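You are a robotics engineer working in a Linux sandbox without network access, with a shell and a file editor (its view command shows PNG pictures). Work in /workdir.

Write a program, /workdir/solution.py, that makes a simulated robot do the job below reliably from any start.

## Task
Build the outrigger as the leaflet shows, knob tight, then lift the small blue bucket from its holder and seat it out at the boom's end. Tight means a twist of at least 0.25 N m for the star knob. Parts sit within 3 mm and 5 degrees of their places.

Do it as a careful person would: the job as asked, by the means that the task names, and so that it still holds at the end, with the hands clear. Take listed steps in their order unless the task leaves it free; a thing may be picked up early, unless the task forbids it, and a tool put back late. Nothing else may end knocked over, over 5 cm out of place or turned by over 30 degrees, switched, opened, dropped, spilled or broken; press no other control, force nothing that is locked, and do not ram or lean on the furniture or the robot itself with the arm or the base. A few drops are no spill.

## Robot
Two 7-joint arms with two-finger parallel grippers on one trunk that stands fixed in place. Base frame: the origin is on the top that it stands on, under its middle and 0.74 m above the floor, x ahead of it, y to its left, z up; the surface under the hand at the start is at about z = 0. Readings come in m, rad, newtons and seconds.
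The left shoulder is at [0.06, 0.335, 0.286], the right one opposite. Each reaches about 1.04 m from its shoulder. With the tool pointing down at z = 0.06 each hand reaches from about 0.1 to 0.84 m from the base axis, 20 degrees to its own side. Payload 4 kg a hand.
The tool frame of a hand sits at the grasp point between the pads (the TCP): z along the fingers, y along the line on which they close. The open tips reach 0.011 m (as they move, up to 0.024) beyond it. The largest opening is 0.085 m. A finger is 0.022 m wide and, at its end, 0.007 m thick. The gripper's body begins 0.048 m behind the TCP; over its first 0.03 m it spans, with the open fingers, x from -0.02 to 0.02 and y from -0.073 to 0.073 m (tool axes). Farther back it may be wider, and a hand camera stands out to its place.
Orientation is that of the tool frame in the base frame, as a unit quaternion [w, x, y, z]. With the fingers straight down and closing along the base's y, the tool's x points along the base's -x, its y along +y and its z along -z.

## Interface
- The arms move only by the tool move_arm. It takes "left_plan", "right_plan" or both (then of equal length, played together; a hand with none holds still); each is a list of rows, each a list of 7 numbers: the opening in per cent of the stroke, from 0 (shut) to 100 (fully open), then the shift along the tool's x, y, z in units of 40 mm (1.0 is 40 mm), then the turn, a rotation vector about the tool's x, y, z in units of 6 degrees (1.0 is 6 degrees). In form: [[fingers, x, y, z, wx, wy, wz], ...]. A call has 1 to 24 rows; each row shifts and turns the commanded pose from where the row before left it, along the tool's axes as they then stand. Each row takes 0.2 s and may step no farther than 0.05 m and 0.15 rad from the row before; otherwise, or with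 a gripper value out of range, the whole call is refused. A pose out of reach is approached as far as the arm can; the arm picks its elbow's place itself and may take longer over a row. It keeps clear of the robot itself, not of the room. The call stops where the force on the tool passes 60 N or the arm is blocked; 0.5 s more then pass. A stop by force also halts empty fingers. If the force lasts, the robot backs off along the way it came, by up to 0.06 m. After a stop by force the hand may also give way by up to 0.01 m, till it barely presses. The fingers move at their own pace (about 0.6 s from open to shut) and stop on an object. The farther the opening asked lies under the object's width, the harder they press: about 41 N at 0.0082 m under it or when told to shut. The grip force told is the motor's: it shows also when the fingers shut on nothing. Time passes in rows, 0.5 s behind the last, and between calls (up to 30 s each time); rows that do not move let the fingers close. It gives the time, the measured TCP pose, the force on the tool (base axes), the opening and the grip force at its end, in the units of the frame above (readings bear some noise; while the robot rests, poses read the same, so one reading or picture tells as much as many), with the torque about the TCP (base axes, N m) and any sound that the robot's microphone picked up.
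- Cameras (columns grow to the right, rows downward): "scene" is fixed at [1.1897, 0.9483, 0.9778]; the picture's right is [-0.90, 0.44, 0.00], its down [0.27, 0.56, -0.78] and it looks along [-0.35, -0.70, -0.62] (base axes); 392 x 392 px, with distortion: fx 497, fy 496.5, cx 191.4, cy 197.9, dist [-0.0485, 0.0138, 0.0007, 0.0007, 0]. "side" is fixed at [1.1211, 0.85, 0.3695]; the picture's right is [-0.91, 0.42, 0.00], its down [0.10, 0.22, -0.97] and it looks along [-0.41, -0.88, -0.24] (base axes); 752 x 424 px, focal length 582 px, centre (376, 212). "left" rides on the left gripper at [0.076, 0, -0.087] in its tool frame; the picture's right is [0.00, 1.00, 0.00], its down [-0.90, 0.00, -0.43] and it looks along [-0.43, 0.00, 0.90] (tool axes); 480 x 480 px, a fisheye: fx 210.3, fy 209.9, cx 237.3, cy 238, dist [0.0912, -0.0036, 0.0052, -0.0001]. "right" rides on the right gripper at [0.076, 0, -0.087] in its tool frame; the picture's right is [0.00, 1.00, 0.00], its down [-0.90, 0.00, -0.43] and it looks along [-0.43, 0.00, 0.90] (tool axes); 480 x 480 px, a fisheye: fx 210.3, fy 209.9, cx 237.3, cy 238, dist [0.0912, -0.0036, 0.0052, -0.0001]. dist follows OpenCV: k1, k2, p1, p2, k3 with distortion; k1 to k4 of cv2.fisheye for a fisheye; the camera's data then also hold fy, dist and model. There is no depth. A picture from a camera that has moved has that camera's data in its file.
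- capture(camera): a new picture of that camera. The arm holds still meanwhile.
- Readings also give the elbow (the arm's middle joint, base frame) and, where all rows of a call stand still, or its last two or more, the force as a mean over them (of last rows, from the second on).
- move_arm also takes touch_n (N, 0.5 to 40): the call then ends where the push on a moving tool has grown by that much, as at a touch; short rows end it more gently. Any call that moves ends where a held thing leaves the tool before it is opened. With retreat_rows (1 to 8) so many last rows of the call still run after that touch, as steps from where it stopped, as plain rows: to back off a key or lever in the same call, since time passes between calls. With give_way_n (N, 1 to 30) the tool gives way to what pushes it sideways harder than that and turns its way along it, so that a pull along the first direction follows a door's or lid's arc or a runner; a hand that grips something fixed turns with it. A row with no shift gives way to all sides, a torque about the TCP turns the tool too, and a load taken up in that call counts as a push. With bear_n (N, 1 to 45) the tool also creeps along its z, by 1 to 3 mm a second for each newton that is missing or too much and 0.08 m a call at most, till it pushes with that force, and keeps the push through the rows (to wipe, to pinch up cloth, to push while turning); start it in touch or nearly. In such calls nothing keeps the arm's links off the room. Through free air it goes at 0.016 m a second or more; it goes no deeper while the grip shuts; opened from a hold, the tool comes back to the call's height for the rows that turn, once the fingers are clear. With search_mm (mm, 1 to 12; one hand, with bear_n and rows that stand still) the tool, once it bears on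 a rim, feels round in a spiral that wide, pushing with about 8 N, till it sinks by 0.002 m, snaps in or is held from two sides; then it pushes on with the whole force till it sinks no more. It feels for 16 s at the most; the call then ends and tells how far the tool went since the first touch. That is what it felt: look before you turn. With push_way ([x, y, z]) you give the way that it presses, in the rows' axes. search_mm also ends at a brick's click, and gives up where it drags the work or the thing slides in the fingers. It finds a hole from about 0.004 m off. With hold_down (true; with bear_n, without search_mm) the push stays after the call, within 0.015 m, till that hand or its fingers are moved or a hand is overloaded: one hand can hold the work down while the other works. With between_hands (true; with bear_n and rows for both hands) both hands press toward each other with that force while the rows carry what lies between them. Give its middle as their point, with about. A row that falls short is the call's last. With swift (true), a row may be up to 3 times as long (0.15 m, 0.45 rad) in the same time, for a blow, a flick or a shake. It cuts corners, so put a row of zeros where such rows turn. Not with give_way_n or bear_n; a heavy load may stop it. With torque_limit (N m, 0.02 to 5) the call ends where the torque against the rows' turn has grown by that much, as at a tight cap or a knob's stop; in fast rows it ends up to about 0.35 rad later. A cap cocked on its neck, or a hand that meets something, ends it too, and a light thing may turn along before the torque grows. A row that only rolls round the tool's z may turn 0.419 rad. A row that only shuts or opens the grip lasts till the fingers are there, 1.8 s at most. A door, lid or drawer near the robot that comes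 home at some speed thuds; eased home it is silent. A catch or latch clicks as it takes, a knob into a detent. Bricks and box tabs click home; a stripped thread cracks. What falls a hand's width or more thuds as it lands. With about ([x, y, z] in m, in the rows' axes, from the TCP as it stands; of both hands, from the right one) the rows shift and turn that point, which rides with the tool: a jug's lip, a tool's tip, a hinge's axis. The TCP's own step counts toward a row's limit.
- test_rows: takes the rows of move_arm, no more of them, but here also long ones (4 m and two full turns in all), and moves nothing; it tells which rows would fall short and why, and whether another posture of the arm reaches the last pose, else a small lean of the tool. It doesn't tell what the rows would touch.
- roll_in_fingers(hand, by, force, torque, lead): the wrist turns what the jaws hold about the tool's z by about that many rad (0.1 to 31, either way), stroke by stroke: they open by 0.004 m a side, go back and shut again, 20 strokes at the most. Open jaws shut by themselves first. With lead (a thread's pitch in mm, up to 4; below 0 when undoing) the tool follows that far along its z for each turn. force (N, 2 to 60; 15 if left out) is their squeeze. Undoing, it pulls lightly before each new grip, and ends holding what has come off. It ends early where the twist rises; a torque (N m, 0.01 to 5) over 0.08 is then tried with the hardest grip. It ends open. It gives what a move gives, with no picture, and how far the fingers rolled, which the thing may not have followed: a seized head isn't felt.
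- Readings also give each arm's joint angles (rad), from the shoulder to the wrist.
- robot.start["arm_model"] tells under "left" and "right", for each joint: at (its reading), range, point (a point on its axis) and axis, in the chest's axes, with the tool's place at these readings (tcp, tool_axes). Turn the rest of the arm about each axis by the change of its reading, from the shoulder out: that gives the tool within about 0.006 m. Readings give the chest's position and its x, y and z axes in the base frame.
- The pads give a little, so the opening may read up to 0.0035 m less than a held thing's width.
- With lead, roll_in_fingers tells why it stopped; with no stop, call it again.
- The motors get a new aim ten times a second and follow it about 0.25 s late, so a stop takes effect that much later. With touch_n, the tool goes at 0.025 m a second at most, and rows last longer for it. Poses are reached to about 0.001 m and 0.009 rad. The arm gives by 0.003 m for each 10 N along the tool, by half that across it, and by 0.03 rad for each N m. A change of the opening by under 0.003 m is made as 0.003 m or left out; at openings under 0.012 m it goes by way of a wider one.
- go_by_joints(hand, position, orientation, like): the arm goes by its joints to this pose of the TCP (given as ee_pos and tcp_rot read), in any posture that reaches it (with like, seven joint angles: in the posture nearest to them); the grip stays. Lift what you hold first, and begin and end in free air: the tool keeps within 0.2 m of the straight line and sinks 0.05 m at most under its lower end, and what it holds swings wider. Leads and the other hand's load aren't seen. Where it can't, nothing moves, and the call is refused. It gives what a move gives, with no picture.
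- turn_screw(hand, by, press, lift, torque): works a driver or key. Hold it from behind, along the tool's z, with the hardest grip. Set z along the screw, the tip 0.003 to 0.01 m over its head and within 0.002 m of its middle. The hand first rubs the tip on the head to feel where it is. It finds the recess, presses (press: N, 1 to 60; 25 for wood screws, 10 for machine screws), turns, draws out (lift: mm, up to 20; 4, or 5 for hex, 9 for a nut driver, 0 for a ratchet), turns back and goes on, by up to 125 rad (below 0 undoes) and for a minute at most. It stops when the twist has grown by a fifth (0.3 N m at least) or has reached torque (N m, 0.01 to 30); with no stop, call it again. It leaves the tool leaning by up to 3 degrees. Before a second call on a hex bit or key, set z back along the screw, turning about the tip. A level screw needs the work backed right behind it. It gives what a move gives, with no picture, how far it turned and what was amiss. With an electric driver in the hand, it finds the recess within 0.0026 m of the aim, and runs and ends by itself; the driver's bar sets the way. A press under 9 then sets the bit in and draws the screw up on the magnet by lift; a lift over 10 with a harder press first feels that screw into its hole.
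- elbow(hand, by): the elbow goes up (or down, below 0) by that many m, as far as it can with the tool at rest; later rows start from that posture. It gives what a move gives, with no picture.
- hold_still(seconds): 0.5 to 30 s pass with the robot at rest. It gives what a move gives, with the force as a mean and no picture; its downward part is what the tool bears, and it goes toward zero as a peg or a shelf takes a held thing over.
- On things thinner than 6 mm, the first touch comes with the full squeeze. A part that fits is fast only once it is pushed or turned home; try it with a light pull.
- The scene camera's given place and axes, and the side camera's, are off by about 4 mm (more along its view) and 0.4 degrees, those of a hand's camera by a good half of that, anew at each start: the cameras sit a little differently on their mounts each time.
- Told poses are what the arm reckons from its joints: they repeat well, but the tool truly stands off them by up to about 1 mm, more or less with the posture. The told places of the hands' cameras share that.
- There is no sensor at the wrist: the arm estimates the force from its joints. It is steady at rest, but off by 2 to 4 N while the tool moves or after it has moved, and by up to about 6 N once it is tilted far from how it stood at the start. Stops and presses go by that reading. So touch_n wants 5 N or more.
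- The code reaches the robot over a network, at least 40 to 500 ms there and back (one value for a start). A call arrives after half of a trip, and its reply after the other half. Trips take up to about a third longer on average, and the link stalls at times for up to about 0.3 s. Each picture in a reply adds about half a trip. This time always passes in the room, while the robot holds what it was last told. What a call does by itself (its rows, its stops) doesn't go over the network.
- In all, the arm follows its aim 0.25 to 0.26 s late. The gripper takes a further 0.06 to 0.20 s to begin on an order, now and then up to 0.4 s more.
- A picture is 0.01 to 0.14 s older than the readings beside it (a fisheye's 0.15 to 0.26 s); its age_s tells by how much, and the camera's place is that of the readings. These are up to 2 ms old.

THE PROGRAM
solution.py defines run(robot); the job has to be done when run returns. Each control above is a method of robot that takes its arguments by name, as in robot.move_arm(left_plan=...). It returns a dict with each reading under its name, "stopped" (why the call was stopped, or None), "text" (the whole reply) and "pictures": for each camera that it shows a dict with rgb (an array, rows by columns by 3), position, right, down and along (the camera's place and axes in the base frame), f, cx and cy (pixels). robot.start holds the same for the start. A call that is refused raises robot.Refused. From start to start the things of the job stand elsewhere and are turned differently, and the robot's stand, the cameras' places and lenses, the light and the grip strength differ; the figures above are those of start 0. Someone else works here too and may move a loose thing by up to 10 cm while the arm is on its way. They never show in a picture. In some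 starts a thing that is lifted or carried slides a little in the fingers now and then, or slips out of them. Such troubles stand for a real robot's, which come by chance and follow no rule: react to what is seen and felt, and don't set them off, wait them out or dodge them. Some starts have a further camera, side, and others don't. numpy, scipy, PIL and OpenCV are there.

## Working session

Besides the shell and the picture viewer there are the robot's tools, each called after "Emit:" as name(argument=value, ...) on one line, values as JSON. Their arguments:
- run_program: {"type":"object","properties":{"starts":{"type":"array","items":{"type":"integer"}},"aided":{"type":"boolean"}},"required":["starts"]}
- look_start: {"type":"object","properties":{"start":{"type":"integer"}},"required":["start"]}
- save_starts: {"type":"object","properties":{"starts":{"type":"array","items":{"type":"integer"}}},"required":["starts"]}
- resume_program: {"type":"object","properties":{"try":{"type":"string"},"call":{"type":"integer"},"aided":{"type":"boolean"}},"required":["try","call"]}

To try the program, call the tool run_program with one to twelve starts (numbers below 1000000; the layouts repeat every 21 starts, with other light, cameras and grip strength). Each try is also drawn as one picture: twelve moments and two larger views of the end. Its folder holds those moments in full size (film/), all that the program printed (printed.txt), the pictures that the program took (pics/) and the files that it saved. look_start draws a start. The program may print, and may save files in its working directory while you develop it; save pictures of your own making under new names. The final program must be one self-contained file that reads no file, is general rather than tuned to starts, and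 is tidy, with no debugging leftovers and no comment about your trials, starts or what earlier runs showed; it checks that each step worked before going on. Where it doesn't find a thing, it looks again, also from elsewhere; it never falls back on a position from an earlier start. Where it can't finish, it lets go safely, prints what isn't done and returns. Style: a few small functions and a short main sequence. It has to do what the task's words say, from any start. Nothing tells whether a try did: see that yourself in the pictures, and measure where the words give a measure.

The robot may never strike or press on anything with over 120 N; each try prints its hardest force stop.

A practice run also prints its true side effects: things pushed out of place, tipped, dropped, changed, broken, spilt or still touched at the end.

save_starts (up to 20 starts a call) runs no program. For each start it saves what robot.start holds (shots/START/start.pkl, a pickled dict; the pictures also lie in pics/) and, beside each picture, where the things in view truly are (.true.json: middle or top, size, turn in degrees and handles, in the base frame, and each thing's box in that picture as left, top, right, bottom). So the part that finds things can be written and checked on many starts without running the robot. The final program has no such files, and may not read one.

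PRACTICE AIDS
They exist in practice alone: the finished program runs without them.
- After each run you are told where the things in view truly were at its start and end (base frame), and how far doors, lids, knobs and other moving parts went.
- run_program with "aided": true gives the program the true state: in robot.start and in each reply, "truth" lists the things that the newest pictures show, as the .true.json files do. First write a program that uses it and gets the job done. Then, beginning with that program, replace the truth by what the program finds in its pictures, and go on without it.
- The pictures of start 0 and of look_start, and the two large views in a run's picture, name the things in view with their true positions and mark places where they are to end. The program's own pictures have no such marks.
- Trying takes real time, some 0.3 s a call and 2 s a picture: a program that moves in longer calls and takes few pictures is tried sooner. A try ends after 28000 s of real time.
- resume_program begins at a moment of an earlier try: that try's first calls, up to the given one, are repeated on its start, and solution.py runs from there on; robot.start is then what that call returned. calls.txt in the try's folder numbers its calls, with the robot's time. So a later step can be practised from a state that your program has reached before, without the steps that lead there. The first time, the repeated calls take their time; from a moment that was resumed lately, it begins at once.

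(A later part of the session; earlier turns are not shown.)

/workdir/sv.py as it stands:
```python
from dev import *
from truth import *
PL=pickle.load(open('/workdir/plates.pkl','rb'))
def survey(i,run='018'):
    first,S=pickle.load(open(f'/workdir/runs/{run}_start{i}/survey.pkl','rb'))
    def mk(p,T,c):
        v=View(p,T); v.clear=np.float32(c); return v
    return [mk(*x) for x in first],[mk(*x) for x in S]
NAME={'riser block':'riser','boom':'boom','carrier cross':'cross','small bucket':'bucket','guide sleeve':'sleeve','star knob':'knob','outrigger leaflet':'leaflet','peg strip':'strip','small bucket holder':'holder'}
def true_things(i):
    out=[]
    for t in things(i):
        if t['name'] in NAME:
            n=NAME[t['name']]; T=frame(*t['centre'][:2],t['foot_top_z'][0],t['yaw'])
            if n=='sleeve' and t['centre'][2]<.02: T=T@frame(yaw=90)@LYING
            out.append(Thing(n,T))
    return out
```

Emit:
run_program(starts=[1021,4000,4001,4002,4003,4004,4005,4006,4007,4008,4009,4010], aided=true)

```text
start 1021: the program ran to its end; ended at 911 s after 305 calls; force stops 0; side effects: none; picture: runs/040_start1021/film.png
truly, at the start (base frame, m): riser block middle [0.634, -0.075, 0.016], turned -40.0 degrees; boom middle [0.826, -0.167, 0.013], turned 86.0 degrees; carrier cross middle [0.613, 0.303, 0.024], turned -107.0 degrees; small bucket middle [0.717, -0.488, 0.082], turned 54.0 degrees; guide sleeve middle [0.744, -0.149, 0.029], turned 148.0 degrees; guide sleeve middle [0.743, -0.034, 0.029], turned -169.0 degrees; guide sleeve middle [0.51, 0.126, 0.029], turned 110.0 degrees; guide sleeve middle [0.611, 0.048, 0.029], turned 154.0 degrees; star knob middle [0.734, -0.285, 0.009], turned -52.0 degrees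; outrigger leaflet middle [0.385, -0.213, 0.133], turned 103.0 degrees; calculator middle [0.31, 0.35, 0.01], turned 104.0 degrees
truly, at the end (base frame, m): riser block middle [0.605, -0.219, 0.028], turned -90.0 degrees; boom middle [0.605, -0.15, 0.056], turned 90.0 degrees; carrier cross middle [0.605, -0.015, 0.08], turned -91.0 degrees; small bucket middle [0.605, -0.015, 0.138], turned 89.0 degrees; guide sleeve middle [0.604, -0.089, 0.099], turned 158.0 degrees; guide sleeve middle [0.679, -0.017, 0.099], turned -81.0 degrees; guide sleeve middle [0.607, 0.059, 0.099], turned 99.0 degrees; guide sleeve middle [0.532, -0.014, 0.099], turned -156.0 degrees; star knob middle [0.605, -0.265, 0.065], turned -80.0 degrees; small bucket handle middle [0.659, -0.016, 0.165], turned to -25.0 degrees (shut -25.0, open 205.0); outrigger leaflet middle [0.385, -0.213, 0.133], turned 103.0 degrees; peg strip middle [0.78, 0.16, 0.013], turned 90.0 degrees
truly, parts that move: small bucket handle turns from -25 (shut) to 205 (open) degrees: -25 at the start, -25 to -25 on the way, -25 at the end; light switch rocker turns from -7 (shut) to 7 (open) degrees: 7 at the start, 7 to 7 on the way, 7 at the end
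Looking again: there is no clear way for the right arm.
Looking again: the sleeve is not where it was.
The outrigger is built, the knob is tight and the bucket is seated.

start 4000: the program ran to its end; ended at 621 s after 196 calls; force stops 0; side effects: none; picture: runs/040_start4000/film.png
truly, at the start (base frame, m): riser block middle [0.242, -0.289, 0.016], turned 0.0 degrees; boom middle [0.389, -0.401, 0.013], turned -3.0 degrees; carrier cross middle [0.718, -0.185, 0.024], turned 88.0 degrees; small bucket middle [0.005, -0.163, 0.082], turned -7.0 degrees; guide sleeve middle [0.38, -0.283, 0.029], turned 172.0 degrees; guide sleeve middle [0.54, -0.191, 0.029], turned -33.0 degrees; guide sleeve middle [0.535, -0.147, 0.029], turned -40.0 degrees; guide sleeve middle [0.527, -0.274, 0.029], turned 131.0 degrees; star knob middle [0.17, -0.392, 0.009], turned 106.0 degrees; outrigger leaflet middle [0.29, 0.065, 0.133], turned -2.0 degrees
truly, at the end (base frame, m): riser block middle [0.281, -0.205, 0.028], turned 0.0 degrees; boom middle [0.35, -0.205, 0.056], turned 0.0 degrees; carrier cross middle [0.485, -0.205, 0.08], turned 179.0 degrees; small bucket middle [0.484, -0.206, 0.138], turned -1.0 degrees; guide sleeve middle [0.559, -0.206, 0.099], turned -177.0 degrees; guide sleeve middle [0.486, -0.131, 0.099], turned 17.0 degrees; guide sleeve middle [0.484, -0.279, 0.099], turned -21.0 degrees; guide sleeve middle [0.41, -0.204, 0.099], turned 151.0 degrees; star knob middle [0.235, -0.205, 0.065], turned 98.0 degrees; small bucket handle middle [0.483, -0.26, 0.165], turned to -25.0 degrees (shut -25.0, open 205.0); outrigger leaflet middle [0.29, 0.065, 0.133], turned -2.0 degrees; peg strip middle [0.66, -0.38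, 0.013], turned 0.0 degrees
truly, parts that move: small bucket handle turns from -25 (shut) to 205 (open) degrees: -25 at the start, -25 to -25 on the way, -25 at the end; light switch rocker turns from -7 (shut) to 7 (open) degrees: 7 at the start, 7 to 7 on the way, 7 at the end
The outrigger is built, the knob is tight and the bucket is seated.

start 4001: the program ran to its end; ended at 1031 s after 299 calls; force stops 0; side effects: none; picture: runs/040_start4001/film.png
truly, at the start (base frame, m): riser block middle [0.597, -0.015, 0.016], turned 142.0 degrees; boom middle [0.65, 0.03, 0.013], turned 133.0 degrees; carrier cross middle [0.153, 0.177, 0.024], turned -72.0 degrees; small bucket middle [0.694, -0.273, 0.082], turned 153.0 degrees; guide sleeve middle [0.372, 0.047, 0.029], turned -164.0 degrees; guide sleeve middle [0.256, 0.345, 0.029], turned -46.0 degrees; guide sleeve middle [0.48, 0.078, 0.029], turned 2.0 degrees; guide sleeve middle [0.49, 0.155, 0.029], turned 102.0 degrees; star knob middle [0.808, -0.141, 0.009], turned -111.0 degrees; outrigger leaflet middle [0.315, -0.277, 0.133], turned 140.0 degrees; peg strip middle [0.368, 0.311, 0.013], turned 135.0 degrees
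truly, at the end (base frame, m): riser block middle [0.513, -0.081, 0.028], turned 135.0 degrees; boom middle [0.463, -0.033, 0.056], turned 135.0 degrees; carrier cross middle [0.368, 0.063, 0.08], turned -136.0 degrees; small bucket middle [0.368, 0.063, 0.138], turned 135.0 degrees; guide sleeve middle [0.316, 0.116, 0.099], turned -129.0 degrees; guide sleeve middle [0.315, 0.011, 0.099], turned -102.0 degrees; guide sleeve middle [0.42, 0.01, 0.099], turned -12.0 degrees; guide sleeve middle [0.421, 0.115, 0.099], turned 70.0 degrees; star knob middle [0.544, -0.113, 0.065], turned -160.0 degrees; small bucket handle middle [0.406, 0.102, 0.165], turned to -25.0 degrees (shut -25.0, open 205.0); outrigger leaflet middle [0.315, -0.277, 0.133], turned 140.0 degrees; peg strip middle [0.368, 0.311, 0.013], turned 135.0 degrees
truly, parts that move: small bucket handle turns from -25 (shut) to 205 (open) degrees: -25 at the start, -25 to -25 on the way, -25 at the end; light switch rocker turns from -7 (shut) to 7 (open) degrees: 7 at the start, 7 to 7 on the way, 7 at the end
Looking again: the right arm fell short.
Looking again: the held thing left the tool.
Looking again: the held thing left the tool.
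The outrigger is built, the knob is tight and the bucket is seated.

start 4002: the program ran to its end; ended at 902 s after 287 calls; force stops 0; side effects: none; picture: runs/040_start4002/film.png
truly, at the start (base frame, m): riser block middle [0.443, -0.152, 0.016], turned -56.0 degrees; boom middle [0.606, 0.012, 0.013], turned -50.0 degrees; carrier cross middle [0.298, 0.124, 0.024], turned -42.0 degrees; small bucket middle [0.682, -0.31, 0.082], turned 129.0 degrees; guide sleeve middle [0.279, 0.439, 0.029], turned -73.0 degrees; guide sleeve middle [0.321, 0.263, 0.029], turned 152.0 degrees; guide sleeve middle [0.447, 0.198, 0.029], turned -178.0 degrees; guide sleeve middle [0.149, 0.091, 0.029], turned -140.0 degrees; star knob middle [0.748, -0.141, 0.009], turned 99.0 degrees; outrigger leaflet middle [0.257, -0.208, 0.133], turned 137.0 degrees; peg strip middle [0.368, 0.311, 0.013], turned 135.0 degrees
truly, at the end (base frame, m): riser block middle [0.512, -0.081, 0.028], turned 135.0 degrees; boom middle [0.464, -0.032, 0.056], turned 135.0 degrees; carrier cross middle [0.368, 0.064, 0.08], turned -45.0 degrees; small bucket middle [0.369, 0.065, 0.138], turned 135.0 degrees; guide sleeve middle [0.421, 0.012, 0.099], turned -118.0 degrees; guide sleeve middle [0.315, 0.116, 0.099], turned 138.0 degrees; guide sleeve middle [0.316, 0.011, 0.099], turned 167.0 degrees; guide sleeve middle [0.42, 0.116, 0.099], turned -165.0 degrees; star knob middle [0.544, -0.113, 0.065], turned 74.0 degrees; small bucket handle middle [0.407, 0.104, 0.165], turned to -25.0 degrees (shut -25.0, open 205.0); outrigger leaflet middle [0.257, -0.208, 0.133], turned 137.0 degrees; peg strip middle [0.368, 0.311, 0.013], turned 135.0 degrees
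truly, parts that move: small bucket handle turns from -25 (shut) to 205 (open) degrees: -25 at the start, -25 to -25 on the way, -25 at the end; light switch rocker turns from -7 (shut) to 7 (open) degrees: 7 at the start, 7 to 7 on the way, 7 at the end
Looking again: the riser is not where it was.
Looking again: the held thing left the tool.
The outrigger is built, the knob is tight and the bucket is seated.

start 4003: the program ran to its end; ended at 806 s after 274 calls; force stops 0; side effects: none; picture: runs/040_start4003/film.png
truly, at the start (base frame, m): riser block middle [0.634, -0.075, 0.016], turned -40.0 degrees; boom middle [0.826, -0.167, 0.013], turned 86.0 degrees; carrier cross middle [0.613, 0.303, 0.024], turned -107.0 degrees; small bucket middle [0.717, -0.488, 0.082], turned 54.0 degrees; guide sleeve middle [0.744, -0.149, 0.029], turned 148.0 degrees; guide sleeve middle [0.743, -0.034, 0.029], turned -169.0 degrees; guide sleeve middle [0.51, 0.126, 0.029], turned 110.0 degrees; guide sleeve middle [0.611, 0.048, 0.029], turned 154.0 degrees; star knob middle [0.734, -0.285, 0.009], turned -52.0 degrees; outrigger leaflet middle [0.385, -0.213, 0.133], turned 103.0 degrees; calculator middle [0.31, 0.35, 0.01], turned 104.0 degrees; small bucket handle middle [0.761, -0.52, 0.109], turned to -25.0 degrees (shut -25.0, open 205.0)
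truly, at the end (base frame, m): riser block middle [0.606, -0.22, 0.028], turned -90.0 degrees; boom middle [0.605, -0.15, 0.056], turned 90.0 degrees; carrier cross middle [0.605, -0.015, 0.08], turned -180.0 degrees; small bucket middle [0.604, -0.015, 0.138], turned 91.0 degrees; guide sleeve middle [0.605, -0.089, 0.099], turned 157.0 degrees; guide sleeve middle [0.679, -0.015, 0.099], turned -159.0 degrees; guide sleeve middle [0.531, -0.015, 0.099], turned 91.0 degrees; guide sleeve middle [0.605, 0.059, 0.099], turned 175.0 degrees; star knob middle [0.605, -0.265, 0.065], turned -87.0 degrees; small bucket handle middle [0.659, -0.014, 0.165], turned to -25.0 degrees (shut -25.0, open 205.0); outrigger leaflet middle [0.377, -0.221, 0.133], turned 106.0 degrees; calculator middle [0.31, 0.35, 0.01], turned 104.0 degrees; peg strip middle [0.78, 0.16, 0.013], turned 90.0 degrees
truly, parts that move: small bucket handle turns from -25 (shut) to 205 (open) degrees: -25 at the start, -25 to -25 on the way, -25 at the end; light switch rocker turns from -7 (shut) to 7 (open) degrees: 7 at the start, 7 to 7 on the way, 7 at the end
Looking again: the cross is not where it was.
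Looking again: the cross is not in the fingers.
The outrigger is built, the knob is tight and the bucket is seated.

start 4004: the program ran to its end; ended at 787 s after 217 calls; force stops 0; side effects: none; picture: runs/040_start4004/film.png
truly, at the start (base frame, m): riser block middle [0.609, -0.023, 0.016], turned -53.0 degrees; boom middle [0.615, 0.084, 0.013], turned 136.0 degrees; carrier cross middle [0.175, 0.097, 0.024], turned -43.0 degrees; small bucket middle [0.692, -0.26, 0.082], turned 137.0 degrees; guide sleeve middle [0.652, 0.111, 0.029], turned -97.0 degrees; guide sleeve middle [0.463, 0.203, 0.029], turned -108.0 degrees; guide sleeve middle [0.261, 0.336, 0.029], turned 93.0 degrees; guide sleeve middle [0.378, -0.012, 0.029], turned -75.0 degrees; star knob middle [0.796, -0.104, 0.009], turned 179.0 degrees; outrigger leaflet middle [0.345, -0.263, 0.133], turned 123.0 degrees; peg strip middle [0.368, 0.311, 0.013], turned 135.0 degrees; small bucket handle middle [0.729, -0.221, 0.109], turned to -25.0 degrees (shut -25.0, open 205.0); small bucket holder middle [0.692, -0.26, 0.03], turned 137.0 degrees
truly, at the end (base frame, m): riser block middle [0.512, -0.082, 0.028], turned -45.0 degrees; boom middle [0.463, -0.032, 0.056], turned 135.0 degrees; carrier cross middle [0.367, 0.063, 0.08], turned -45.0 degrees; small bucket middle [0.368, 0.063, 0.138], turned 134.0 degrees; guide sleeve middle [0.419, 0.115, 0.099], turned -99.0 degrees; guide sleeve middle [0.315, 0.116, 0.099], turned -132.0 degrees; guide sleeve middle [0.42, 0.011, 0.099], turned 38.0 degrees; guide sleeve middle [0.314, 0.011, 0.099], turned -170.0 degrees; star knob middle [0.544, -0.113, 0.065], turned 140.0 degrees; small bucket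 handle middle [0.407, 0.101, 0.165], turned to -25.0 degrees (shut -25.0, open 205.0); outrigger leaflet middle [0.345, -0.263, 0.133], turned 123.0 degrees; peg strip middle [0.368, 0.311, 0.013], turned 135.0 degrees
truly, parts that move: small bucket handle turns from -25 (shut) to 205 (open) degrees: -25 at the start, -25 to -25 on the way, -25 at the end
The outrigger is built, the knob is tight and the bucket is seated.

start 4005: the program ran to its end; ended at 1952 s after 533 calls; force stops 0; side effects: none; picture: runs/040_start4005/film.png
truly, at the start (base frame, m): riser block middle [0.544, -0.163, 0.016], turned -92.0 degrees; boom middle [0.396, -0.378, 0.013], turned 1.0 degrees; carrier cross middle [0.837, -0.115, 0.024], turned 97.0 degrees; small bucket middle [0.107, -0.181, 0.082], turned 2.0 degrees; guide sleeve middle [0.679, -0.21, 0.029], turned 170.0 degrees; guide sleeve middle [0.436, -0.259, 0.029], turned -32.0 degrees; guide sleeve middle [0.671, -0.123, 0.029], turned 82.0 degrees; guide sleeve middle [0.721, -0.388, 0.029], turned -156.0 degrees; star knob middle [0.366, -0.234, 0.009], turned 156.0 degrees; outrigger leaflet middle [0.466, 0.098, 0.133], turned 16.0 degrees; small bucket handle middle [0.109, -0.235, 0.109], turned to -25.0 degrees (shut -25.0, open 205.0); small bucket holder middle [0.107, -0.181, 0.03], turned 2.0 degrees
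truly, at the end (base frame, m): riser block middle [0.689, -0.213, 0.018], turned -94.0 degrees; boom middle [0.396, -0.378, 0.013], turned 1.0 degrees; carrier cross middle [0.838, -0.115, 0.024], turned 98.0 degrees; small bucket middle [0.107, -0.181, 0.082], turned 2.0 degrees; guide sleeve middle [0.778, -0.219, 0.008], turned 66.0 degrees; guide sleeve middle [0.436, -0.259, 0.029], turned -32.0 degrees; guide sleeve middle [0.785, -0.193, 0.008], turned 70.0 degrees; guide sleeve middle [0.721, -0.388, 0.029], turned -156.0 degrees; star knob middle [0.376, -0.268, 0.009], turned 152.0 degrees; outrigger leaflet middle [0.466, 0.098, 0.133], turned 16.0 degrees; peg strip middle [0.711, -0.334, 0.013], turned 1.0 degrees
truly, parts that move: small bucket handle turns from -25 (shut) to 205 (open) degrees: -25 at the start, -25 to -25 on the way, -25 at the end
Looking again: the held thing left the tool.
Looking again: there is no clear way for the right arm.
Looking again: there is no clear way for the right arm.
Looking again: there is no clear way for the right arm.
Looking again: there is no clear way for the right arm.
Looking again: there is no clear way for the right arm.
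Looking again: there is no clear way for the right arm.
Looking again: there is no clear way for the right arm.
Looking again: the held thing left the tool.
Stopped: no riser was found. Not done: riser, boom, knob, cross, sleeve, sleeve, sleeve, sleeve, bucket.

start 4006: the program ran to its end; ended at 1723 s after 628 calls; force stops 0; side effects: none; picture: runs/040_start4006/film.png
truly, at the start (base frame, m): riser block middle [0.595, -0.013, 0.016], turned 132.0 degrees; boom middle [0.577, 0.108, 0.013], turned 134.0 degrees; carrier cross middle [0.337, 0.133, 0.024], turned -126.0 degrees; small bucket middle [0.7, -0.266, 0.082], turned 125.0 degrees; guide sleeve middle [0.436, 0.058, 0.029], turned 69.0 degrees; guide sleeve middle [0.551, -0.075, 0.041], turned 133.0 degrees; guide sleeve middle [0.494, 0.058, 0.029], turned 35.0 degrees; guide sleeve middle [0.525, 0.243, 0.029], turned -140.0 degrees; star knob middle [0.754, -0.016, 0.009], turned -17.0 degrees; outrigger leaflet middle [0.255, -0.158, 0.133], turned 132.0 degrees; peg strip middle [0.368, 0.311, 0.013], turned 135.0 degrees; small bucket handle middle [0.745, -0.235, 0.109], turned to -25.0 degrees (shut -25.0, open 205.0); small bucket holder middle [0.7, -0.266, 0.03], turned 125.0 degrees
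truly, at the end (base frame, m): riser block middle [0.512, -0.081, 0.028], turned 135.0 degrees; boom middle [0.464, -0.032, 0.056], turned 135.0 degrees; carrier cross middle [0.369, 0.064, 0.08], turned -46.0 degrees; small bucket middle [0.714, -0.257, 0.099], turned 130.0 degrees; guide sleeve middle [0.317, 0.117, 0.099], turned 42.0 degrees; guide sleeve middle [0.421, 0.115, 0.099], turned 158.0 degrees; guide sleeve middle [0.316, 0.012, 0.099], turned 10.0 degrees; guide sleeve middle [0.42, 0.01, 0.099], turned -176.0 degrees; star knob middle [0.544, -0.113, 0.065], turned -76.0 degrees; outrigger leaflet middle [0.255, -0.158, 0.133], turned 132.0 degrees; peg strip middle [0.368, 0.311, 0.013], turned 135.0 degrees
truly, parts that move: small bucket handle turns from -25 (shut) to 205 (open) degrees: -25 at the start, -25 to -25 on the way, -25 at the end; light switch rocker turns from -7 (shut) to 7 (open) degrees: 7 at the start, 7 to 7 on the way, 7 at the end
Looking again: the held thing left the tool.
Looking again: the cross is not in the fingers.
Looking again: the knob is not where it was.
Looking again: the bucket lies askew in the fingers.
Looking again: no bucket was found.
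Looking again: no bucket was found.
Looking again: no bucket was found.
Looking again: no bucket was found.
Looking again: no bucket was found.
Looking again: no bucket was found.
Looking again: no bucket was found.
Looking again: no bucket was found.
Stopped: no bucket was found. Not done: bucket.

start 4007: the program ran to its end; ended at 689 s after 220 calls; force stops 0; side effects: none; picture: runs/040_start4007/film.png
truly, at the start (base frame, m): riser block middle [0.698, -0.269, 0.016], turned 80.0 degrees; boom middle [0.802, -0.221, 0.013], turned 86.0 degrees; carrier cross middle [0.649, 0.032, 0.024], turned -88.0 degrees; small bucket middle [0.592, -0.493, 0.082], turned 103.0 degrees; guide sleeve middle [0.725, -0.099, 0.029], turned 35.0 degrees; guide sleeve middle [0.809, -0.016, 0.029], turned 27.0 degrees; guide sleeve middle [0.571, 0.185, 0.029], turned 102.0 degrees; guide sleeve middle [0.649, 0.246, 0.029], turned 10.0 degrees; star knob middle [0.758, -0.489, 0.009], turned 5.0 degrees; outrigger leaflet middle [0.319, -0.247, 0.133], turned 103.0 degrees; small bucket handle middle [0.645, -0.481, 0.109], turned to -25.0 degrees (shut -25.0, open 205.0); small bucket holder middle [0.592, -0.493, 0.03], turned 103.0 degrees; peg strip middle [0.78, 0.16, 0.013], turned 90.0 degrees
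truly, at the end (base frame, m): riser block middle [0.605, -0.219, 0.028], turned 90.0 degrees; boom middle [0.605, -0.149, 0.056], turned 90.0 degrees; carrier cross middle [0.607, -0.015, 0.08], turned -91.0 degrees; small bucket middle [0.607, -0.015, 0.138], turned 87.0 degrees; guide sleeve middle [0.533, -0.014, 0.099], turned 44.0 degrees; guide sleeve middle [0.606, -0.089, 0.099], turned -12.0 degrees; guide sleeve middle [0.607, 0.059, 0.099], turned 81.0 degrees; guide sleeve middle [0.681, -0.015, 0.099], turned -10.0 degrees; star knob middle [0.605, -0.265, 0.065], turned -14.0 degrees; small bucket handle middle [0.661, -0.018, 0.165], turned to -25.0 degrees (shut -25.0, open 205.0); outrigger leaflet middle [0.319, -0.247, 0.133], turned 103.0 degrees; calculator middle [0.31, 0.35, 0.01], turned 104.0 degrees; peg strip middle [0.78, 0.16, 0.013], turned 90.0 degrees
truly, parts that move: small bucket handle turns from -25 (shut) to 205 (open) degrees: -25 at the start, -25 to -25 on the way, -25 at the end; light switch rocker turns from -7 (shut) to 7 (open) degrees: 7 at the start, 7 to 7 on the way, 7 at the end
The outrigger is built, the knob is tight and the bucket is seated.

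start 4008: the program ran to its end; ended at 706 s after 244 calls; force stops 0; side effects: none; picture: runs/040_start4008/film.png
truly, at the start (base frame, m): riser block middle [0.707, -0.232, 0.016], turned 94.0 degrees; boom middle [0.82, -0.14, 0.013], turned 91.0 degrees; carrier cross middle [0.62, 0.27, 0.024], turned -131.0 degrees; small bucket middle [0.557, -0.485, 0.082], turned 103.0 degrees; guide sleeve middle [0.597, -0.207, 0.041], turned -93.0 degrees; guide sleeve middle [0.792, 0.324, 0.029], turned 103.0 degrees; guide sleeve middle [0.629, -0.003, 0.029], turned 154.0 degrees; guide sleeve middle [0.757, -0.025, 0.029], turned 5.0 degrees; star knob middle [0.764, -0.444, 0.009], turned -125.0 degrees; outrigger leaflet middle [0.428, -0.144, 0.133], turned 82.0 degrees; small bucket handle middle [0.61, -0.473, 0.109], turned to -25.0 degrees (shut -25.0, open 205.0); small bucket holder middle [0.557, -0.485, 0.03], turned 103.0 degrees; peg strip middle [0.78, 0.16, 0.013], turned 90.0 degrees
truly, at the end (base frame, m): riser block middle [0.605, -0.22, 0.028], turned 91.0 degrees; boom middle [0.605, -0.149, 0.056], turned 90.0 degrees; carrier cross middle [0.606, -0.015, 0.08], turned -91.0 degrees; small bucket middle [0.607, -0.015, 0.138], turned 88.0 degrees; guide sleeve middle [0.532, -0.014, 0.099], turned -136.0 degrees; guide sleeve middle [0.604, -0.089, 0.099], turned 63.0 degrees; guide sleeve middle [0.607, 0.059, 0.099], turned 146.0 degrees; guide sleeve middle [0.68, -0.016, 0.099], turned 4.0 degrees; star knob middle [0.605, -0.265, 0.065], turned -125.0 degrees; small bucket handle middle [0.662, -0.016, 0.165], turned to -25.0 degrees (shut -25.0, open 205.0); outrigger leaflet middle [0.428, -0.144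, 0.133], turned 82.0 degrees; peg strip middle [0.78, 0.16, 0.013], turned 90.0 degrees
truly, parts that move: small bucket handle turns from -25 (shut) to 205 (open) degrees: -25 at the start, -25 to -25 on the way, -25 at the end; light switch rocker turns from -7 (shut) to 7 (open) degrees: 7 at the start, 7 to 7 on the way, 7 at the end
Looking again: the left arm fell short.
The outrigger is built, the knob is tight and the bucket is seated.

start 4009: the program ran to its end; ended at 1926 s after 584 calls; force stops 0; side effects: none; picture: runs/040_start4009/film.png
truly, at the start (base frame, m): riser block middle [0.574, -0.051, 0.016], turned 133.0 degrees; boom middle [0.518, 0.106, 0.013], turned 136.0 degrees; carrier cross middle [0.222, 0.166, 0.024], turned -112.0 degrees; small bucket middle [0.576, -0.348, 0.082], turned 115.0 degrees; guide sleeve middle [0.367, 0.061, 0.029], turned -124.0 degrees; guide sleeve middle [0.325, 0.373, 0.029], turned 145.0 degrees; guide sleeve middle [0.362, 0.318, 0.029], turned 171.0 degrees; guide sleeve middle [0.098, 0.235, 0.029], turned 136.0 degrees; star knob middle [0.72, -0.065, 0.009], turned 164.0 degrees; peg strip middle [0.297, 0.311, 0.013], turned 135.0 degrees; outrigger leaflet middle [0.221, -0.192, 0.133], turned 142.0 degrees; small bucket handle middle [0.626, -0.325, 0.109], turned to -25.0 degrees (shut -25.0, open 205.0); small bucket holder middle [0.576, -0.348, 0.03], turned 115.0 degrees
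truly, at the end (base frame, m): riser block middle [0.442, -0.082, 0.028], turned 135.0 degrees; boom middle [0.392, -0.032, 0.056], turned 135.0 degrees; carrier cross middle [0.297, 0.064, 0.08], turned -135.0 degrees; small bucket middle [0.576, -0.348, 0.082], turned 115.0 degrees; guide sleeve middle [0.244, 0.011, 0.099], turned -113.0 degrees; guide sleeve middle [0.244, 0.116, 0.099], turned 90.0 degrees; guide sleeve middle [0.349, 0.116, 0.099], turned 157.0 degrees; guide sleeve middle [0.288, 0.006, 0.008], turned 111.0 degrees; star knob middle [0.474, -0.113, 0.065], turned 145.0 degrees; outrigger leaflet middle [0.221, -0.192, 0.133], turned 142.0 degrees; peg strip middle [0.297, 0.311, 0.013], turned 135.0 degrees
truly, parts that move: small bucket handle turns from -25 (shut) to 205 (open) degrees: -25 at the start, -25 to -25 on the way, -25 at the end; light switch rocker turns from -7 (shut) to 7 (open) degrees: 7 at the start, 7 to 7 on the way, 7 at the end
Looking again: the sleeve is not on its seat.
Looking again: there is no way to bring the sleeve to its seat.
Looking again: there is no way to bring the sleeve to its seat.
Looking again: there is no way to bring the sleeve to its seat.
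Looking again: there is no way to bring the sleeve to its seat.
Looking again: there is no way to bring the sleeve to its seat.
Looking again: there is no way to bring the sleeve to its seat.
Looking again: there is no way to bring the sleeve to its seat.
Looking again: there is no way to bring the sleeve to its seat.
Stopped: there is no way to bring the sleeve to its seat. Not done: sleeve, bucket.

start 4010: the program ran to its end; ended at 763 s after 260 calls; force stops 0; side effects: none; picture: runs/040_start4010/film.png
truly, at the start (base frame, m): riser block middle [0.584, -0.025, 0.016], turned 2.0 degrees; boom middle [0.81, -0.165, 0.013], turned 96.0 degrees; carrier cross middle [0.485, 0.165, 0.024], turned -91.0 degrees; small bucket middle [0.613, -0.504, 0.082], turned 115.0 degrees; guide sleeve middle [0.543, -0.076, 0.029], turned 45.0 degrees; guide sleeve middle [0.699, 0.277, 0.029], turned 85.0 degrees; guide sleeve middle [0.612, 0.078, 0.029], turned 139.0 degrees; guide sleeve middle [0.714, 0.108, 0.029], turned 136.0 degrees; star knob middle [0.738, -0.131, 0.009], turned 98.0 degrees; outrigger leaflet middle [0.328, -0.224, 0.133], turned 77.0 degrees; calculator middle [0.31, 0.35, 0.01], turned 104.0 degrees
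truly, at the end (base frame, m): riser block middle [0.605, -0.22, 0.028], turned -90.0 degrees; boom middle [0.605, -0.151, 0.056], turned 90.0 degrees; carrier cross middle [0.605, -0.016, 0.08], turned -90.0 degrees; small bucket middle [0.605, -0.016, 0.138], turned 88.0 degrees; guide sleeve middle [0.679, -0.016, 0.099], turned 55.0 degrees; guide sleeve middle [0.606, 0.058, 0.099], turned 63.0 degrees; guide sleeve middle [0.531, -0.016, 0.099], turned 149.0 degrees; guide sleeve middle [0.605, -0.09, 0.099], turned 116.0 degrees; star knob middle [0.605, -0.265, 0.065], turned 51.0 degrees; small bucket handle middle [0.659, -0.018, 0.165], turned to -25.0 degrees (shut -25.0, open 205.0); outrigger leaflet middle [0.328, -0.224, 0.133], turned 77.0 degrees; peg strip middle [0.78, 0.16, 0.013], turned 90.0 degrees
truly, parts that move: small bucket handle turns from -25 (shut) to 205 (open) degrees: -25 at the start, -25 to -25 on the way, -25 at the end; light switch rocker turns from -7 (shut) to 7 (open) degrees: 7 at the start, 7 to 7 on the way, 7 at the end
Looking again: the riser is not where it was.
The outrigger is built, the knob is tight and the bucket is seated.
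```

```bash
cd /workdir && f=runs/040_start4005/log.txt; grep -n -E "TROUBLE|^fallen|^plan_|^set_aside|^survey|^hand_over|^hold|WAYOUT" $f | cut -c1-330 | head -30
```

```text
34:survey 8 views; plate [ 331.33 -156.28   -0.21   -0.     -0.     -0.08]; plate* [0, 0, 0, 0]; leaflet [134, 255, 0, 16]; bucket [-223, -25, 14, 3]; holder [-223, -25, 0, 3]; strip [379, -173, 0, 0]; cross [507, 41, 0, 7]; knob [35, -78, 0, 37]; boom [66, -222, 0, 1]; riser [213, -7, 0, 88]; sleeve [106, -103, 0, 1]; sleeve [3
35:plan_step riser left cost 0.2 pick [-45.56   0.69   0.03 -46.19  -0.    -0.  ] place [-60.84   0.56   0.04  60.76  -0.    -0.  ] [0.1s]
42:hold[10] riser moved [ 0.2  0.3 -1.2  0.9  0.1 -0. ] w 36.0 ERR [-0.1 -0.  -0.6]
45:fit_part TROUBLE the held thing left the tool
58:fallen[13] knob 3 views share 0.79 [  46. -112.    9.] tilt 0 slopes [-0. -0.] up TRUE tilt 0 err [ 1.  0. -0.]
62:fallen[14] knob 3 views share 0.76 [  46. -112.    9.] tilt 0 slopes [-0. -0.] up TRUE tilt 0 err [0. 0. 0.]
63:fallen[15] riser 3 views share 0.78 [ 64. -71.  18.] tilt 90 slopes [ 0. 90.] T TRUE tilt 90 err [ 1. -1. -0.]
67:fallen[16] riser 3 views share 0.87 [ 64. -71.  18.] tilt 90 slopes [ 0. 90.] T TRUE tilt 90 err [ 0. -1. -0.]
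72:survey 3 views; plate [ 330.83 -155.79   -0.3    -0.     -0.     -0.1 ]; plate* [0, 0, 0, 0]; leaflet [136, 255, 0, 16]; bucket [-222, -26, 14, 3]; holder [-222, -26, 0, 3]; strip [378, -174, 0, 0]; cross [506, 41, 0, 8]; knob [46, -112, 0, 92]; boom [66, -222, 0, 1]; riser [64, -87, 18, -127]T; sleeve [342, 33, 0, 2]; sleeve
73:plan_step none [0.0s]
74:plan_handover riser right cost 0.5 pick [ 13.88   0.43   0.05 -13.95  15.    -0.  ] place [-27.15   0.38   0.29  61.69 -12.94  40.8 ] THEN riser left cost 0.7 pick [-71.45   0.45   0.27 -99.07   9.49  41.59] place [-44.53   0.63   0.03 -15.47 -20.    -0.  ] [1.3s]
75:set_aside TROUBLE there is no clear way for the right arm
76:fit_part TROUBLE there is no clear way for the right arm
86:fallen[21] riser 3 views share 0.81 [ 64. -71.  18.] tilt 90 slopes [ 0. 90.] T TRUE tilt 90 err [ 1. -1. -0.]
90:fallen[22] riser 3 views share 0.88 [ 64. -70.  18.] tilt 90 slopes [ 0. 90.] T TRUE tilt 90 err [ 0. -0. -0.]
97:fallen[26] sleeve 3 views share 0.50 [ 45. -49.   8.] tilt 90 slopes [-0. 90.] T TRUE tilt 0 err [-60.  54. -21.]
101:fallen[27] sleeve 3 views share 0.32 [ 46. -50.   8.] tilt 90 slopes [ -0. -90.] T TRUE tilt 0 err [-59.  53. -21.]
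108:fallen[28] riser 3 views share 0.79 [ 64. -71.  18.] tilt 90 slopes [-0. 90.] T TRUE tilt 90 err [ 1. -1. -0.]
112:fallen[29] riser 3 views share 0.87 [ 63. -71.  18.] tilt 90 slopes [-0. 90.] T TRUE tilt 90 err [ 0. -0. -0.]
113:fallen[30] sleeve 3 views share 0.31 [ 58. -48.   8.] tilt 90 slopes [90. -0.] T TRUE tilt 0 err [-47.  55. -21.]
114:survey 8 views; plate [ 330.93 -155.74   -0.47   -0.     -0.      0.12]; plate* [0, 0, 0, 0]; leaflet [137, 254, 0, 16]; bucket [-223, -25, 14, 3]; holder [-223, -25, 0, 3]; strip [379, -175, 0, 0]; cross [507, 39, 0, 7]; knob [45, -112, 0, 30]; boom [66, -223, 0, 1]; riser [63, -55, 18, 0]T; sleeve [341, 32, 0, 0]; sleeve [
115:plan_step none [0.0s]
116:plan_handover riser left cost 0.9 pick [-67.71   0.6    0.05  67.7  -10.     0.  ] place [-24.83   0.59   0.19   4.83   0.   -45.  ] THEN riser right cost 0.1 pick [ -6.85   0.42   0.17 -20.25   7.05  44.56] place [19.63  0.48  0.03 70.37  0.   -0.  ] [1.5s]
123:hold[32] riser moved [ 0.4 -0.8 -0.1 -0.1 -0.   0.7] w 32.0 ERR [-0.8 -0.4 -1.2]
125:hand_over TROUBLE there is no clear way for the right arm
126:set_aside TROUBLE there is no clear way for the right arm
127:fit_part TROUBLE there is no clear way for the right arm
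143:fallen[35] riser 3 views share 0.80 [ 64. -71.  18.] tilt 90 slopes [-0. 90.] T TRUE tilt 90 err [ 0. -0. -0.]
147:fallen[36] riser 3 views share 0.86 [ 64. -72.  18.] tilt 90 slopes [  0. -90.] T TRUE tilt 90 err [-0. -0. -0.]
156:fallen[38] riser 3 views share 0.81 [ 64. -72.  19.] tilt 90 slopes [ 0. 90.] T TRUE tilt 90 err [ 0. -0. -0.]
```

View /workdir/runs/040_start4005/film.png

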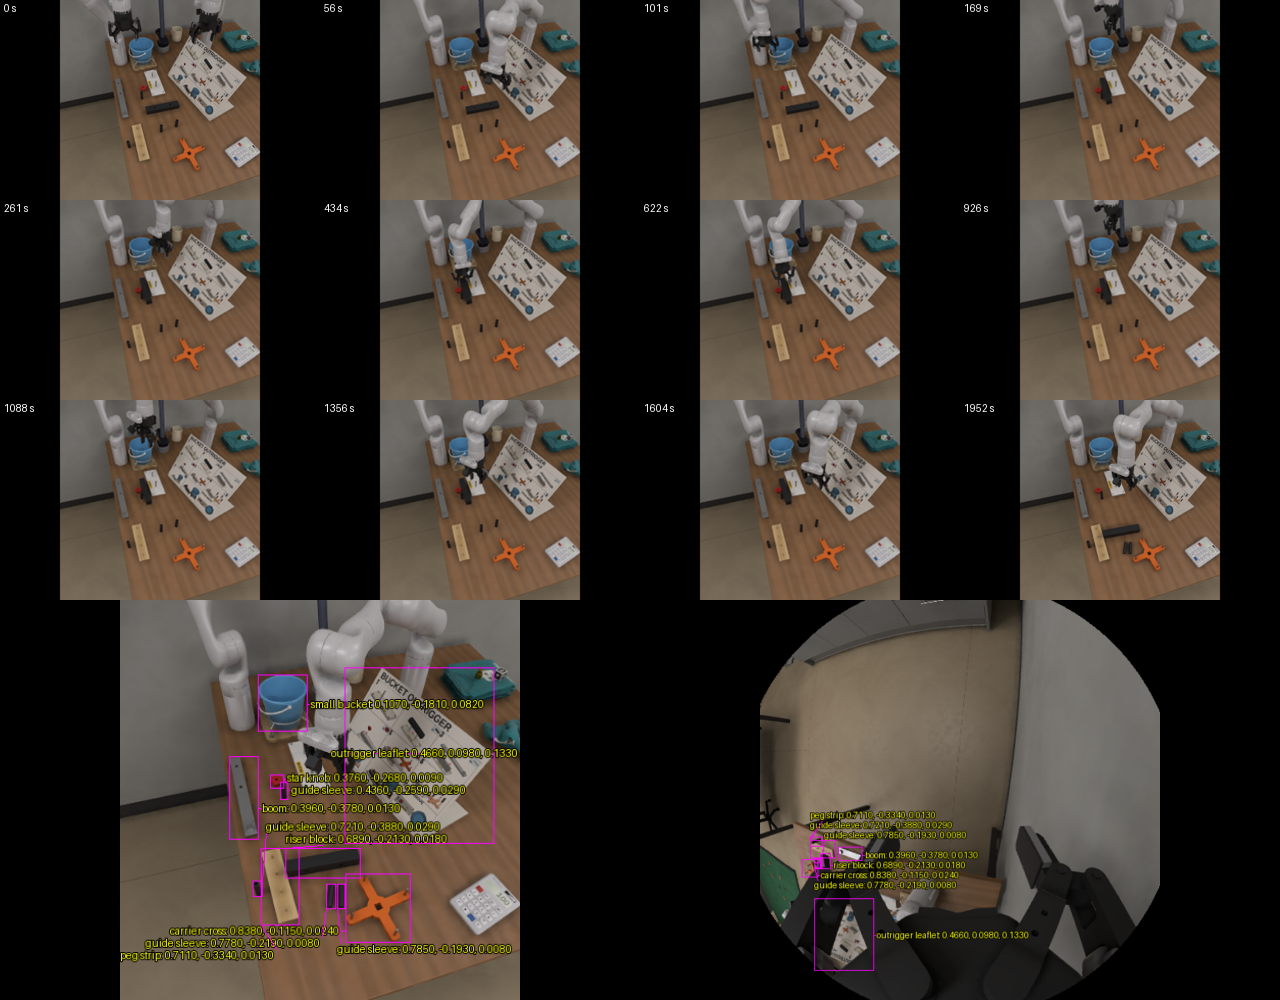

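```bash
cd /workdir && f=runs/040_start4005/log.txt; grep -n "right" $f | grep -E "#" | cut -c1-220 | tail -12; grep -n -E "left the tool" $f | cut -c1-200; tail -40 $f | cut -c1-200 | grep -v "^  #"
```

```text
2:  #1 t7 move_arm {'right_plan': 17} p[ 388.4 -533.6  369.1] F[ 0.6 -0.4 -0.1] w85.3  
3:  #2 t11 move_arm {'right_plan': 17} p[ 197.6 -789.   375. ] F[ 0.1  0.3 -0.7] w85.3  
4:  #3 t16 move_arm {'right_plan': 17} p[ -81.9 -862.4  381.8] F[ 0.8 -0.5 -1. ] w85.3  
7:  #8 t26 move_arm {'right_plan': 7} p[ -81.1 -862.4  420.1] F[ 0.1 -0.1 -0.7] w85.3  
8:  #9 t30 go_by_joints {'hand': 'right', 'position': [-0.08, -0.86, 0.42], 'orientation': [-0.0, -0.61, 0.79, -0.0], 'like': [-1.83, 0.4, 0.0, 1.4, 0.0, 1.3, 0.01]} p[-125.5 -786.3  471.1] F[ 0.6 -0.4 -0.7] w85.3 q[ 0.4
44:  #51 t150 move_arm {'left_plan': 15} p[ 331.3 -157.8  135.1] F[-1.1  0.6  1.3] w0.0 q[ 1.2  0.8  0.3  1.3 -0.2  1.1 -0.9] stopped in row 15 (left hand): the held thing left the tool ['stops so far
45:fit_part TROUBLE the held thing left the tool
415:  #468 t1710 move_arm {'left_plan': 23} p[ 606.  -181.2  181.5] F[-0.3  0.1  0.1] w0.0 q[ 0.8  0.8 -0.   1.1  0.4  0.7  0.9] stopped in row 8 (left hand): the held thing left the tool ['heard: thu
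416:hand_over TROUBLE the held thing left the tool
417:set_aside TROUBLE the held thing left the tool
418:fit_part TROUBLE the held thing left the tool
fallen[93] riser 3 views share 0.99 [358. -57.  19.] tilt 90 slopes [ -0. -90.] T TRUE tilt 90 err [ 0. -0.  0.]
refit[94] sleeve share 0.45 moved [-0.  -0.3  2.5  0.5 -0.   0. ] at [351.1 -17.5   9.2 -65.3  71.7  65.4] ERR [-100.1   48.3   -0.1]
fallen[95] sleeve 3 views share 0.50 [353.   9.   9.] tilt 90 slopes [90. -0.] T TRUE tilt 90 err [-101.   46.   -0.]
fallen[96] sleeve 3 views share 0.31 [348.  -4.   9.] tilt 90 slopes [ 0. 90.] T TRUE tilt 90 err [-106.   33.   -0.]
fallen[97] sleeve 3 views share 0.49 [353.   9.   9.] tilt 90 slopes [ -0. -90.] T TRUE tilt 90 err [-101.   46.   -0.]
fallen[98] sleeve 3 views share 0.31 [349.  -1.   9.] tilt 90 slopes [90.  0.] T TRUE tilt 90 err [-105.   36.   -0.]
fallen[99] riser 3 views share 1.00 [358. -58.  19.] tilt 90 slopes [ -0. -90.] T TRUE tilt 90 err [ 0. -0. -0.]
fallen[100] riser 3 views share 0.98 [358. -58.  19.] tilt 90 slopes [ -0. -90.] T TRUE tilt 90 err [-0. -0. -0.]
fallen[101] sleeve 3 views share 0.42 [352.   9.   9.] tilt 90 slopes [-90.   0.] T TRUE tilt 90 err [-102.   46.   -0.]
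fallen[102] sleeve 3 views share 0.36 [349.  11.   9.] tilt 90 slopes [90. -0.] T TRUE tilt 90 err [-105.   48.   -0.]
fallen[103] sleeve 3 views share 0.42 [352.   9.   9.] tilt 90 slopes [-0. 90.] T TRUE tilt 90 err [-102.   46.   -0.]
fallen[104] sleeve 3 views share 0.38 [350.  11.   9.] tilt 90 slopes [ 0. 90.] T TRUE tilt 90 err [-104.   49.   -0.]
survey 8 views; plate [ 330.94 -155.36   -1.41   -0.01   -0.     -0.06]; plate* [0, 0, 0, 0]; leaflet [137, 254, 2, 16]; bucket [-223, -26, 15, 3]; holder [-223, -26, 1, 3]; strip [380, -178, 1, 1]; c
fit_part TROUBLE no riser was found
END calls 533 t 1952 wall 1877
```

```bash
cd /workdir && cat t21.py
```

```text
# the whole program's motions on true layouts, with no robot and no pictures
from sv import *
import dev
class R:
    class Refused(Exception): pass
out=[]; rows=[0]
def fplay(s,poses,**how):
    for p in poses:
        if not s.reaches(p) and length(s.links(p)[2]-s.shoulder)>0.733: out.append('UNREACH')
    tw=s.posture_now()[3]
    for p in poses: t=s.posture(p)[3]; tw=t+360*round((tw-t)/360)
    rows[0]+=len(poses)+5
    s.tool=s.aim=poses[-1]; s.stopped=''; s.joints=[s.winding*np.radians(s.posture(s.tool)[0]),.4,0,0,0,0,s.winding*np.radians(tw)]; s.elbow=s.links(s.tool)[1]
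    s.width=s.opening*STROKE/100
    if s.opening==0: s.width=s.span
    if s.load: s.load.pose=s.tool@s.held
CUR=[None]
_route=dev.route
def route(arm,*a,**k):
    t=time.time(); p=_route(arm,*a,**k)
    if arm.load and len(a)>3 and a[3] is not None:
        d=min(length((q@arm.held)[:2,3]-a[3]) for q in p)
        if d<.115: out.append(f'OVER{d:.3f}')
    if time.time()-t>1.5: out.append(f'slow{time.time()-t:.0f}')
    return p
dev.route=route
Arm.play=fplay; Arm.mirrored=lambda s:False; Arm.raise_elbow=lambda s:None
class V:
    def behind(s,h): return s
Arm.look=lambda s,p=None:V(); Thing.refit=lambda s,*a,**k:1.0
Bench.look_past=lambda b,a,t:V(); dev.measure_hold=lambda b,a:V(); dev.twist_up=lambda *a:True; dev.camera_mount=lambda p:CAMERA_MOUNT
dev.evidence=lambda v,p,c:np.ones(p.shape[:-1])
_carry=dev.carry
def carry(bench,plan,entry,base=None):
    a=plan.arm; tilt=np.degrees(np.arccos(min(1,-plan.pick[2,2]))); CUR[0]=plan.thing
    out.append(f"{plan.thing.name[:4]}{'' if base else '>TABLE'}:{a.side[0]} c{plan.cost:.1f}"+(f" t{tilt:.0f}" if tilt>9 else '')+(f" r{abs(np.degrees(np.arcsin(plan.pick[2,1]))):.0f}" if abs(plan.pick[2,1])>.01 and plan.thing.name!='bucket' else ''))
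    _carry(bench,plan,entry,base)
dev.carry=carry
_settle=dev.settle
def settle(b,t):
    _pm=dev.plan_move; L=[]
    def pm(*a,**k):
        p=_pm(*a,**k); L.append(p); return p
    dev.plan_move=pm; r=_settle(b,t); dev.plan_move=_pm; p=L[-1]
    out.append('NOSETTLE' if not p else f"settle:{p.arm.side[0]} c{p.cost:.1f} t{np.degrees(np.arccos(min(1,-p.pick[2,2]))):.0f} r{abs(np.degrees(np.arcsin(p.pick[2,1]))):.0f}")
    return r
dev.settle=settle
_rake=dev.rake_in
def rake(b,t):
    P0=[]; _sl=Arm.slide
    def sl(a,target,*x,**k): P0.append(target); _sl(a,target,*x,**k)
    Arm.slide=sl; Bench.survey=lambda b:None
    try: r=_rake(b,t)
    finally: Arm.slide=_sl
    if r:
        d=(P0[2]-P0[1])[:3,3]; t.pose=frame(*d*(1-.005/length(d)))@t.pose; gap=Obstacles([t]).distances(apply(P0[2],finger_points(STROKE))).min()
        out.append(f'RAKE {length(d)*1000:.0f} t{np.degrees(np.arccos(-P0[1][2,2])):.0f} gap{gap*1000:.1f}')
    else: out.append('norake')
    return r
dev.rake_in=rake
def bench_for(i,things=None):
    r=R(); r.start=start(i); b=Bench(r); b.plate=Thing('plate',PL[i%21]); b.plate.seated=True
    b.fixtures.append(Thing("limits", b.plate.pose, LIMITS))
    b.things=[b.plate]
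    n=sum(len(b.look_over(apply(b.plate.pose,np.array(s)))) for s in STATIONS[0])
    if n<5: out.append(f'views {n}')
    b.things=[b.plate]+(things or true_things(i if i<42 else i%21))
    if not b.named('holder'): b.things.append(Thing('holder',raised(b.named('bucket')[0].pose,-.014)))
    return b
def whole(i,things=None):
    t0=time.time(); out.clear(); rows[0]=0; b=bench_for(i,things); ok=True
    try:
        for st in STEPS:
            p=fit_part(b,st)
            if st.name=='knob': tighten(b,p)
    except Trouble as e: out.append('FAIL '+str(e)); ok=False
    return ok,f"{i} "+' | '.join(out)+f' ({time.time()-t0:.0f}s, {rows[0]} rows)',b
if __name__=='__main__':
    for i in map(int,sys.argv[1:]): print(whole(i)[1],flush=True)
```

```bash
cd /workdir && f=runs/040_start4005/log.txt; sed -n 2,10p $f | cut -c1-460; sed -n 405,415p $f | cut -c1-330; grep -h go_by_joints runs/0{33,38,40}_*/log.txt | sed 's/.*position/position/' | cut -c1-330 | sed "s/'orientation.*'like'/like/; s/F\[.*\] w[0-9.]*//" | head -30
```

```text
  #1 t7 move_arm {'right_plan': 17} p[ 388.4 -533.6  369.1] F[ 0.6 -0.4 -0.1] w85.3  
  #2 t11 move_arm {'right_plan': 17} p[ 197.6 -789.   375. ] F[ 0.1  0.3 -0.7] w85.3  
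  #3 t16 move_arm {'right_plan': 17} p[ -81.9 -862.4  381.8] F[ 0.8 -0.5 -1. ] w85.3  
  #4 t19 move_arm {'left_plan': 14} p[ 230.5 -136.8  320.3] F[-0.5 -1.   1.3] w85.3  
  #6 t24 move_arm {'left_plan': 16} p[ 338.  -193.3  319.2] F[-0.6  0.1  1.2] w85.3  
  #8 t26 move_arm {'right_plan': 7} p[ -81.1 -862.4  420.1] F[ 0.1 -0.1 -0.7] w85.3  
  #9 t30 go_by_joints {'hand': 'right', 'position': [-0.08, -0.86, 0.42], 'orientation': [-0.0, -0.61, 0.79, -0.0], 'like': [-1.83, 0.4, 0.0, 1.4, 0.0, 1.3, 0.01]} p[-125.5 -786.3  471.1] F[ 0.6 -0.4 -0.7] w85.3 q[ 0.4 -0.6  1.9  0.9  0.3  1.7  0.2] stopped (right hand): the arm was blocked ['the right forearm leant on something, up to 17 N', 'stops so far: 1']
  #10 t35 move_arm {'left_plan': 12} p[426.7  28.9 319.8] F[-1.4  0.1  1.1] w85.3  ['stops so far: 1']
  #12 t43 move_arm {'left_plan': 20} p[214.5 -85.5 314.4] F[0.6 0.3 1.9] w85.3  ['stops so far: 1']
plan_step none [0.0s]
plan_handover riser left cost 1.0 pick [-60.99   0.64   0.04  62.06   0.    -0.  ] place [ -43.51    0.58    0.18 -116.49   -0.     45.  ] THEN riser right cost 0.2 pick [ -20.24    0.57    0.18 -139.76   -0.    -45.  ] place [14.55  0.51  0.03 45.45  0.   -0.  ] [1.7s]
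  #460 t1691 move_arm {'left_plan': 18} p[ 372.6 -232.7   94.9] F[ 1.5 -1.   1.7] w49.6  ['stops so far: 1']
refit[87] riser share 0.95 moved [-0.4  0.   0.1 -0.   0.1 -0. ] at [ 66.5 -92.6  19.1 -90.   -0.8   0.8] ERR [-0.5  0.2 -0.2]
  #462 t1694 move_arm {'left_plan': 7} p[ 371.  -232.2   69.1] F[ 1.1 -0.6  1. ] w49.6  ['stops so far: 1']
  #463 t1696 move_arm {'left_plan': 7, 'touch_n': 10} p[ 371.5 -232.4   44.4] F[-0.1 -0.2  1.6] w49.6  ['stops so far: 1']
  #464 t1699 move_arm {'left_plan': 4} p[ 371.4 -232.4   44.6] F[-0.5 -0.9  1. ] w32.0  ['stops so far: 1']
  #465 t1702 move_arm {'left_plan': 10} p[ 371.7 -231.9  104. ] F[-1.1 -0.5 -0.4] w32.0  ['stops so far: 1']
hold[88] riser moved [-0.   1.4  0.3  0.4 -0.4  0.1] w 32.0 ERR [ 0.5 -0.5 -0.9]
  #467 t1708 move_arm {'left_plan': 23} p[ 553.  -132.9  176.4] F[ 0.3 -1.3 -1.7] w32.0  ['stops so far: 1']
  #468 t1710 move_arm {'left_plan': 23} p[ 606.  -181.2  181.5] F[-0.3  0.1  0.1] w0.0 q[ 0.8  0.8 -0.   1.1  0.4  0.7  0.9] stopped in row 8 (left hand): the held thing left the tool ['heard: thud', 'stops so far: 1']
position': [0.37, -0.28, 0.42], like: [0.17, 0.4, 0.0, 1.4, 0.0, 1.3, 2.97]} p[ 366.6 -278.8  419.4]  q[ 0.2 -0.   0.   1.5  0.   1.6  3. ]  
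position': [0.36, -0.28, 0.42], like: [0.16, 0.4, 0.0, 1.4, 0.0, 1.3, 2.98]} p[ 364.6 -279.5  419.3]  q[ 0.2 -0.   0.   1.5  0.   1.6  3. ]  
position': [0.37, -0.28, 0.42], like: [0.17, 0.4, 0.0, 1.4, 0.0, 1.3, 2.97]} p[ 366.6 -278.9  419.7]  q[ 0.2 -0.   0.1  1.5 -0.   1.6  3. ]  
position': [-0.08, -0.86, 0.42], like: [-1.83, 0.4, 0.0, 1.4, 0.0, 1.3, 0.01]} p[-125.5 -786.3  471.1]  q[ 0.4 -0.6  1.9  0.9  0.3  1.7  0.2] stopped (right hand): the arm was blocked ['the right forearm leant on something, up to 17 N', 'stops so far: 1']
```

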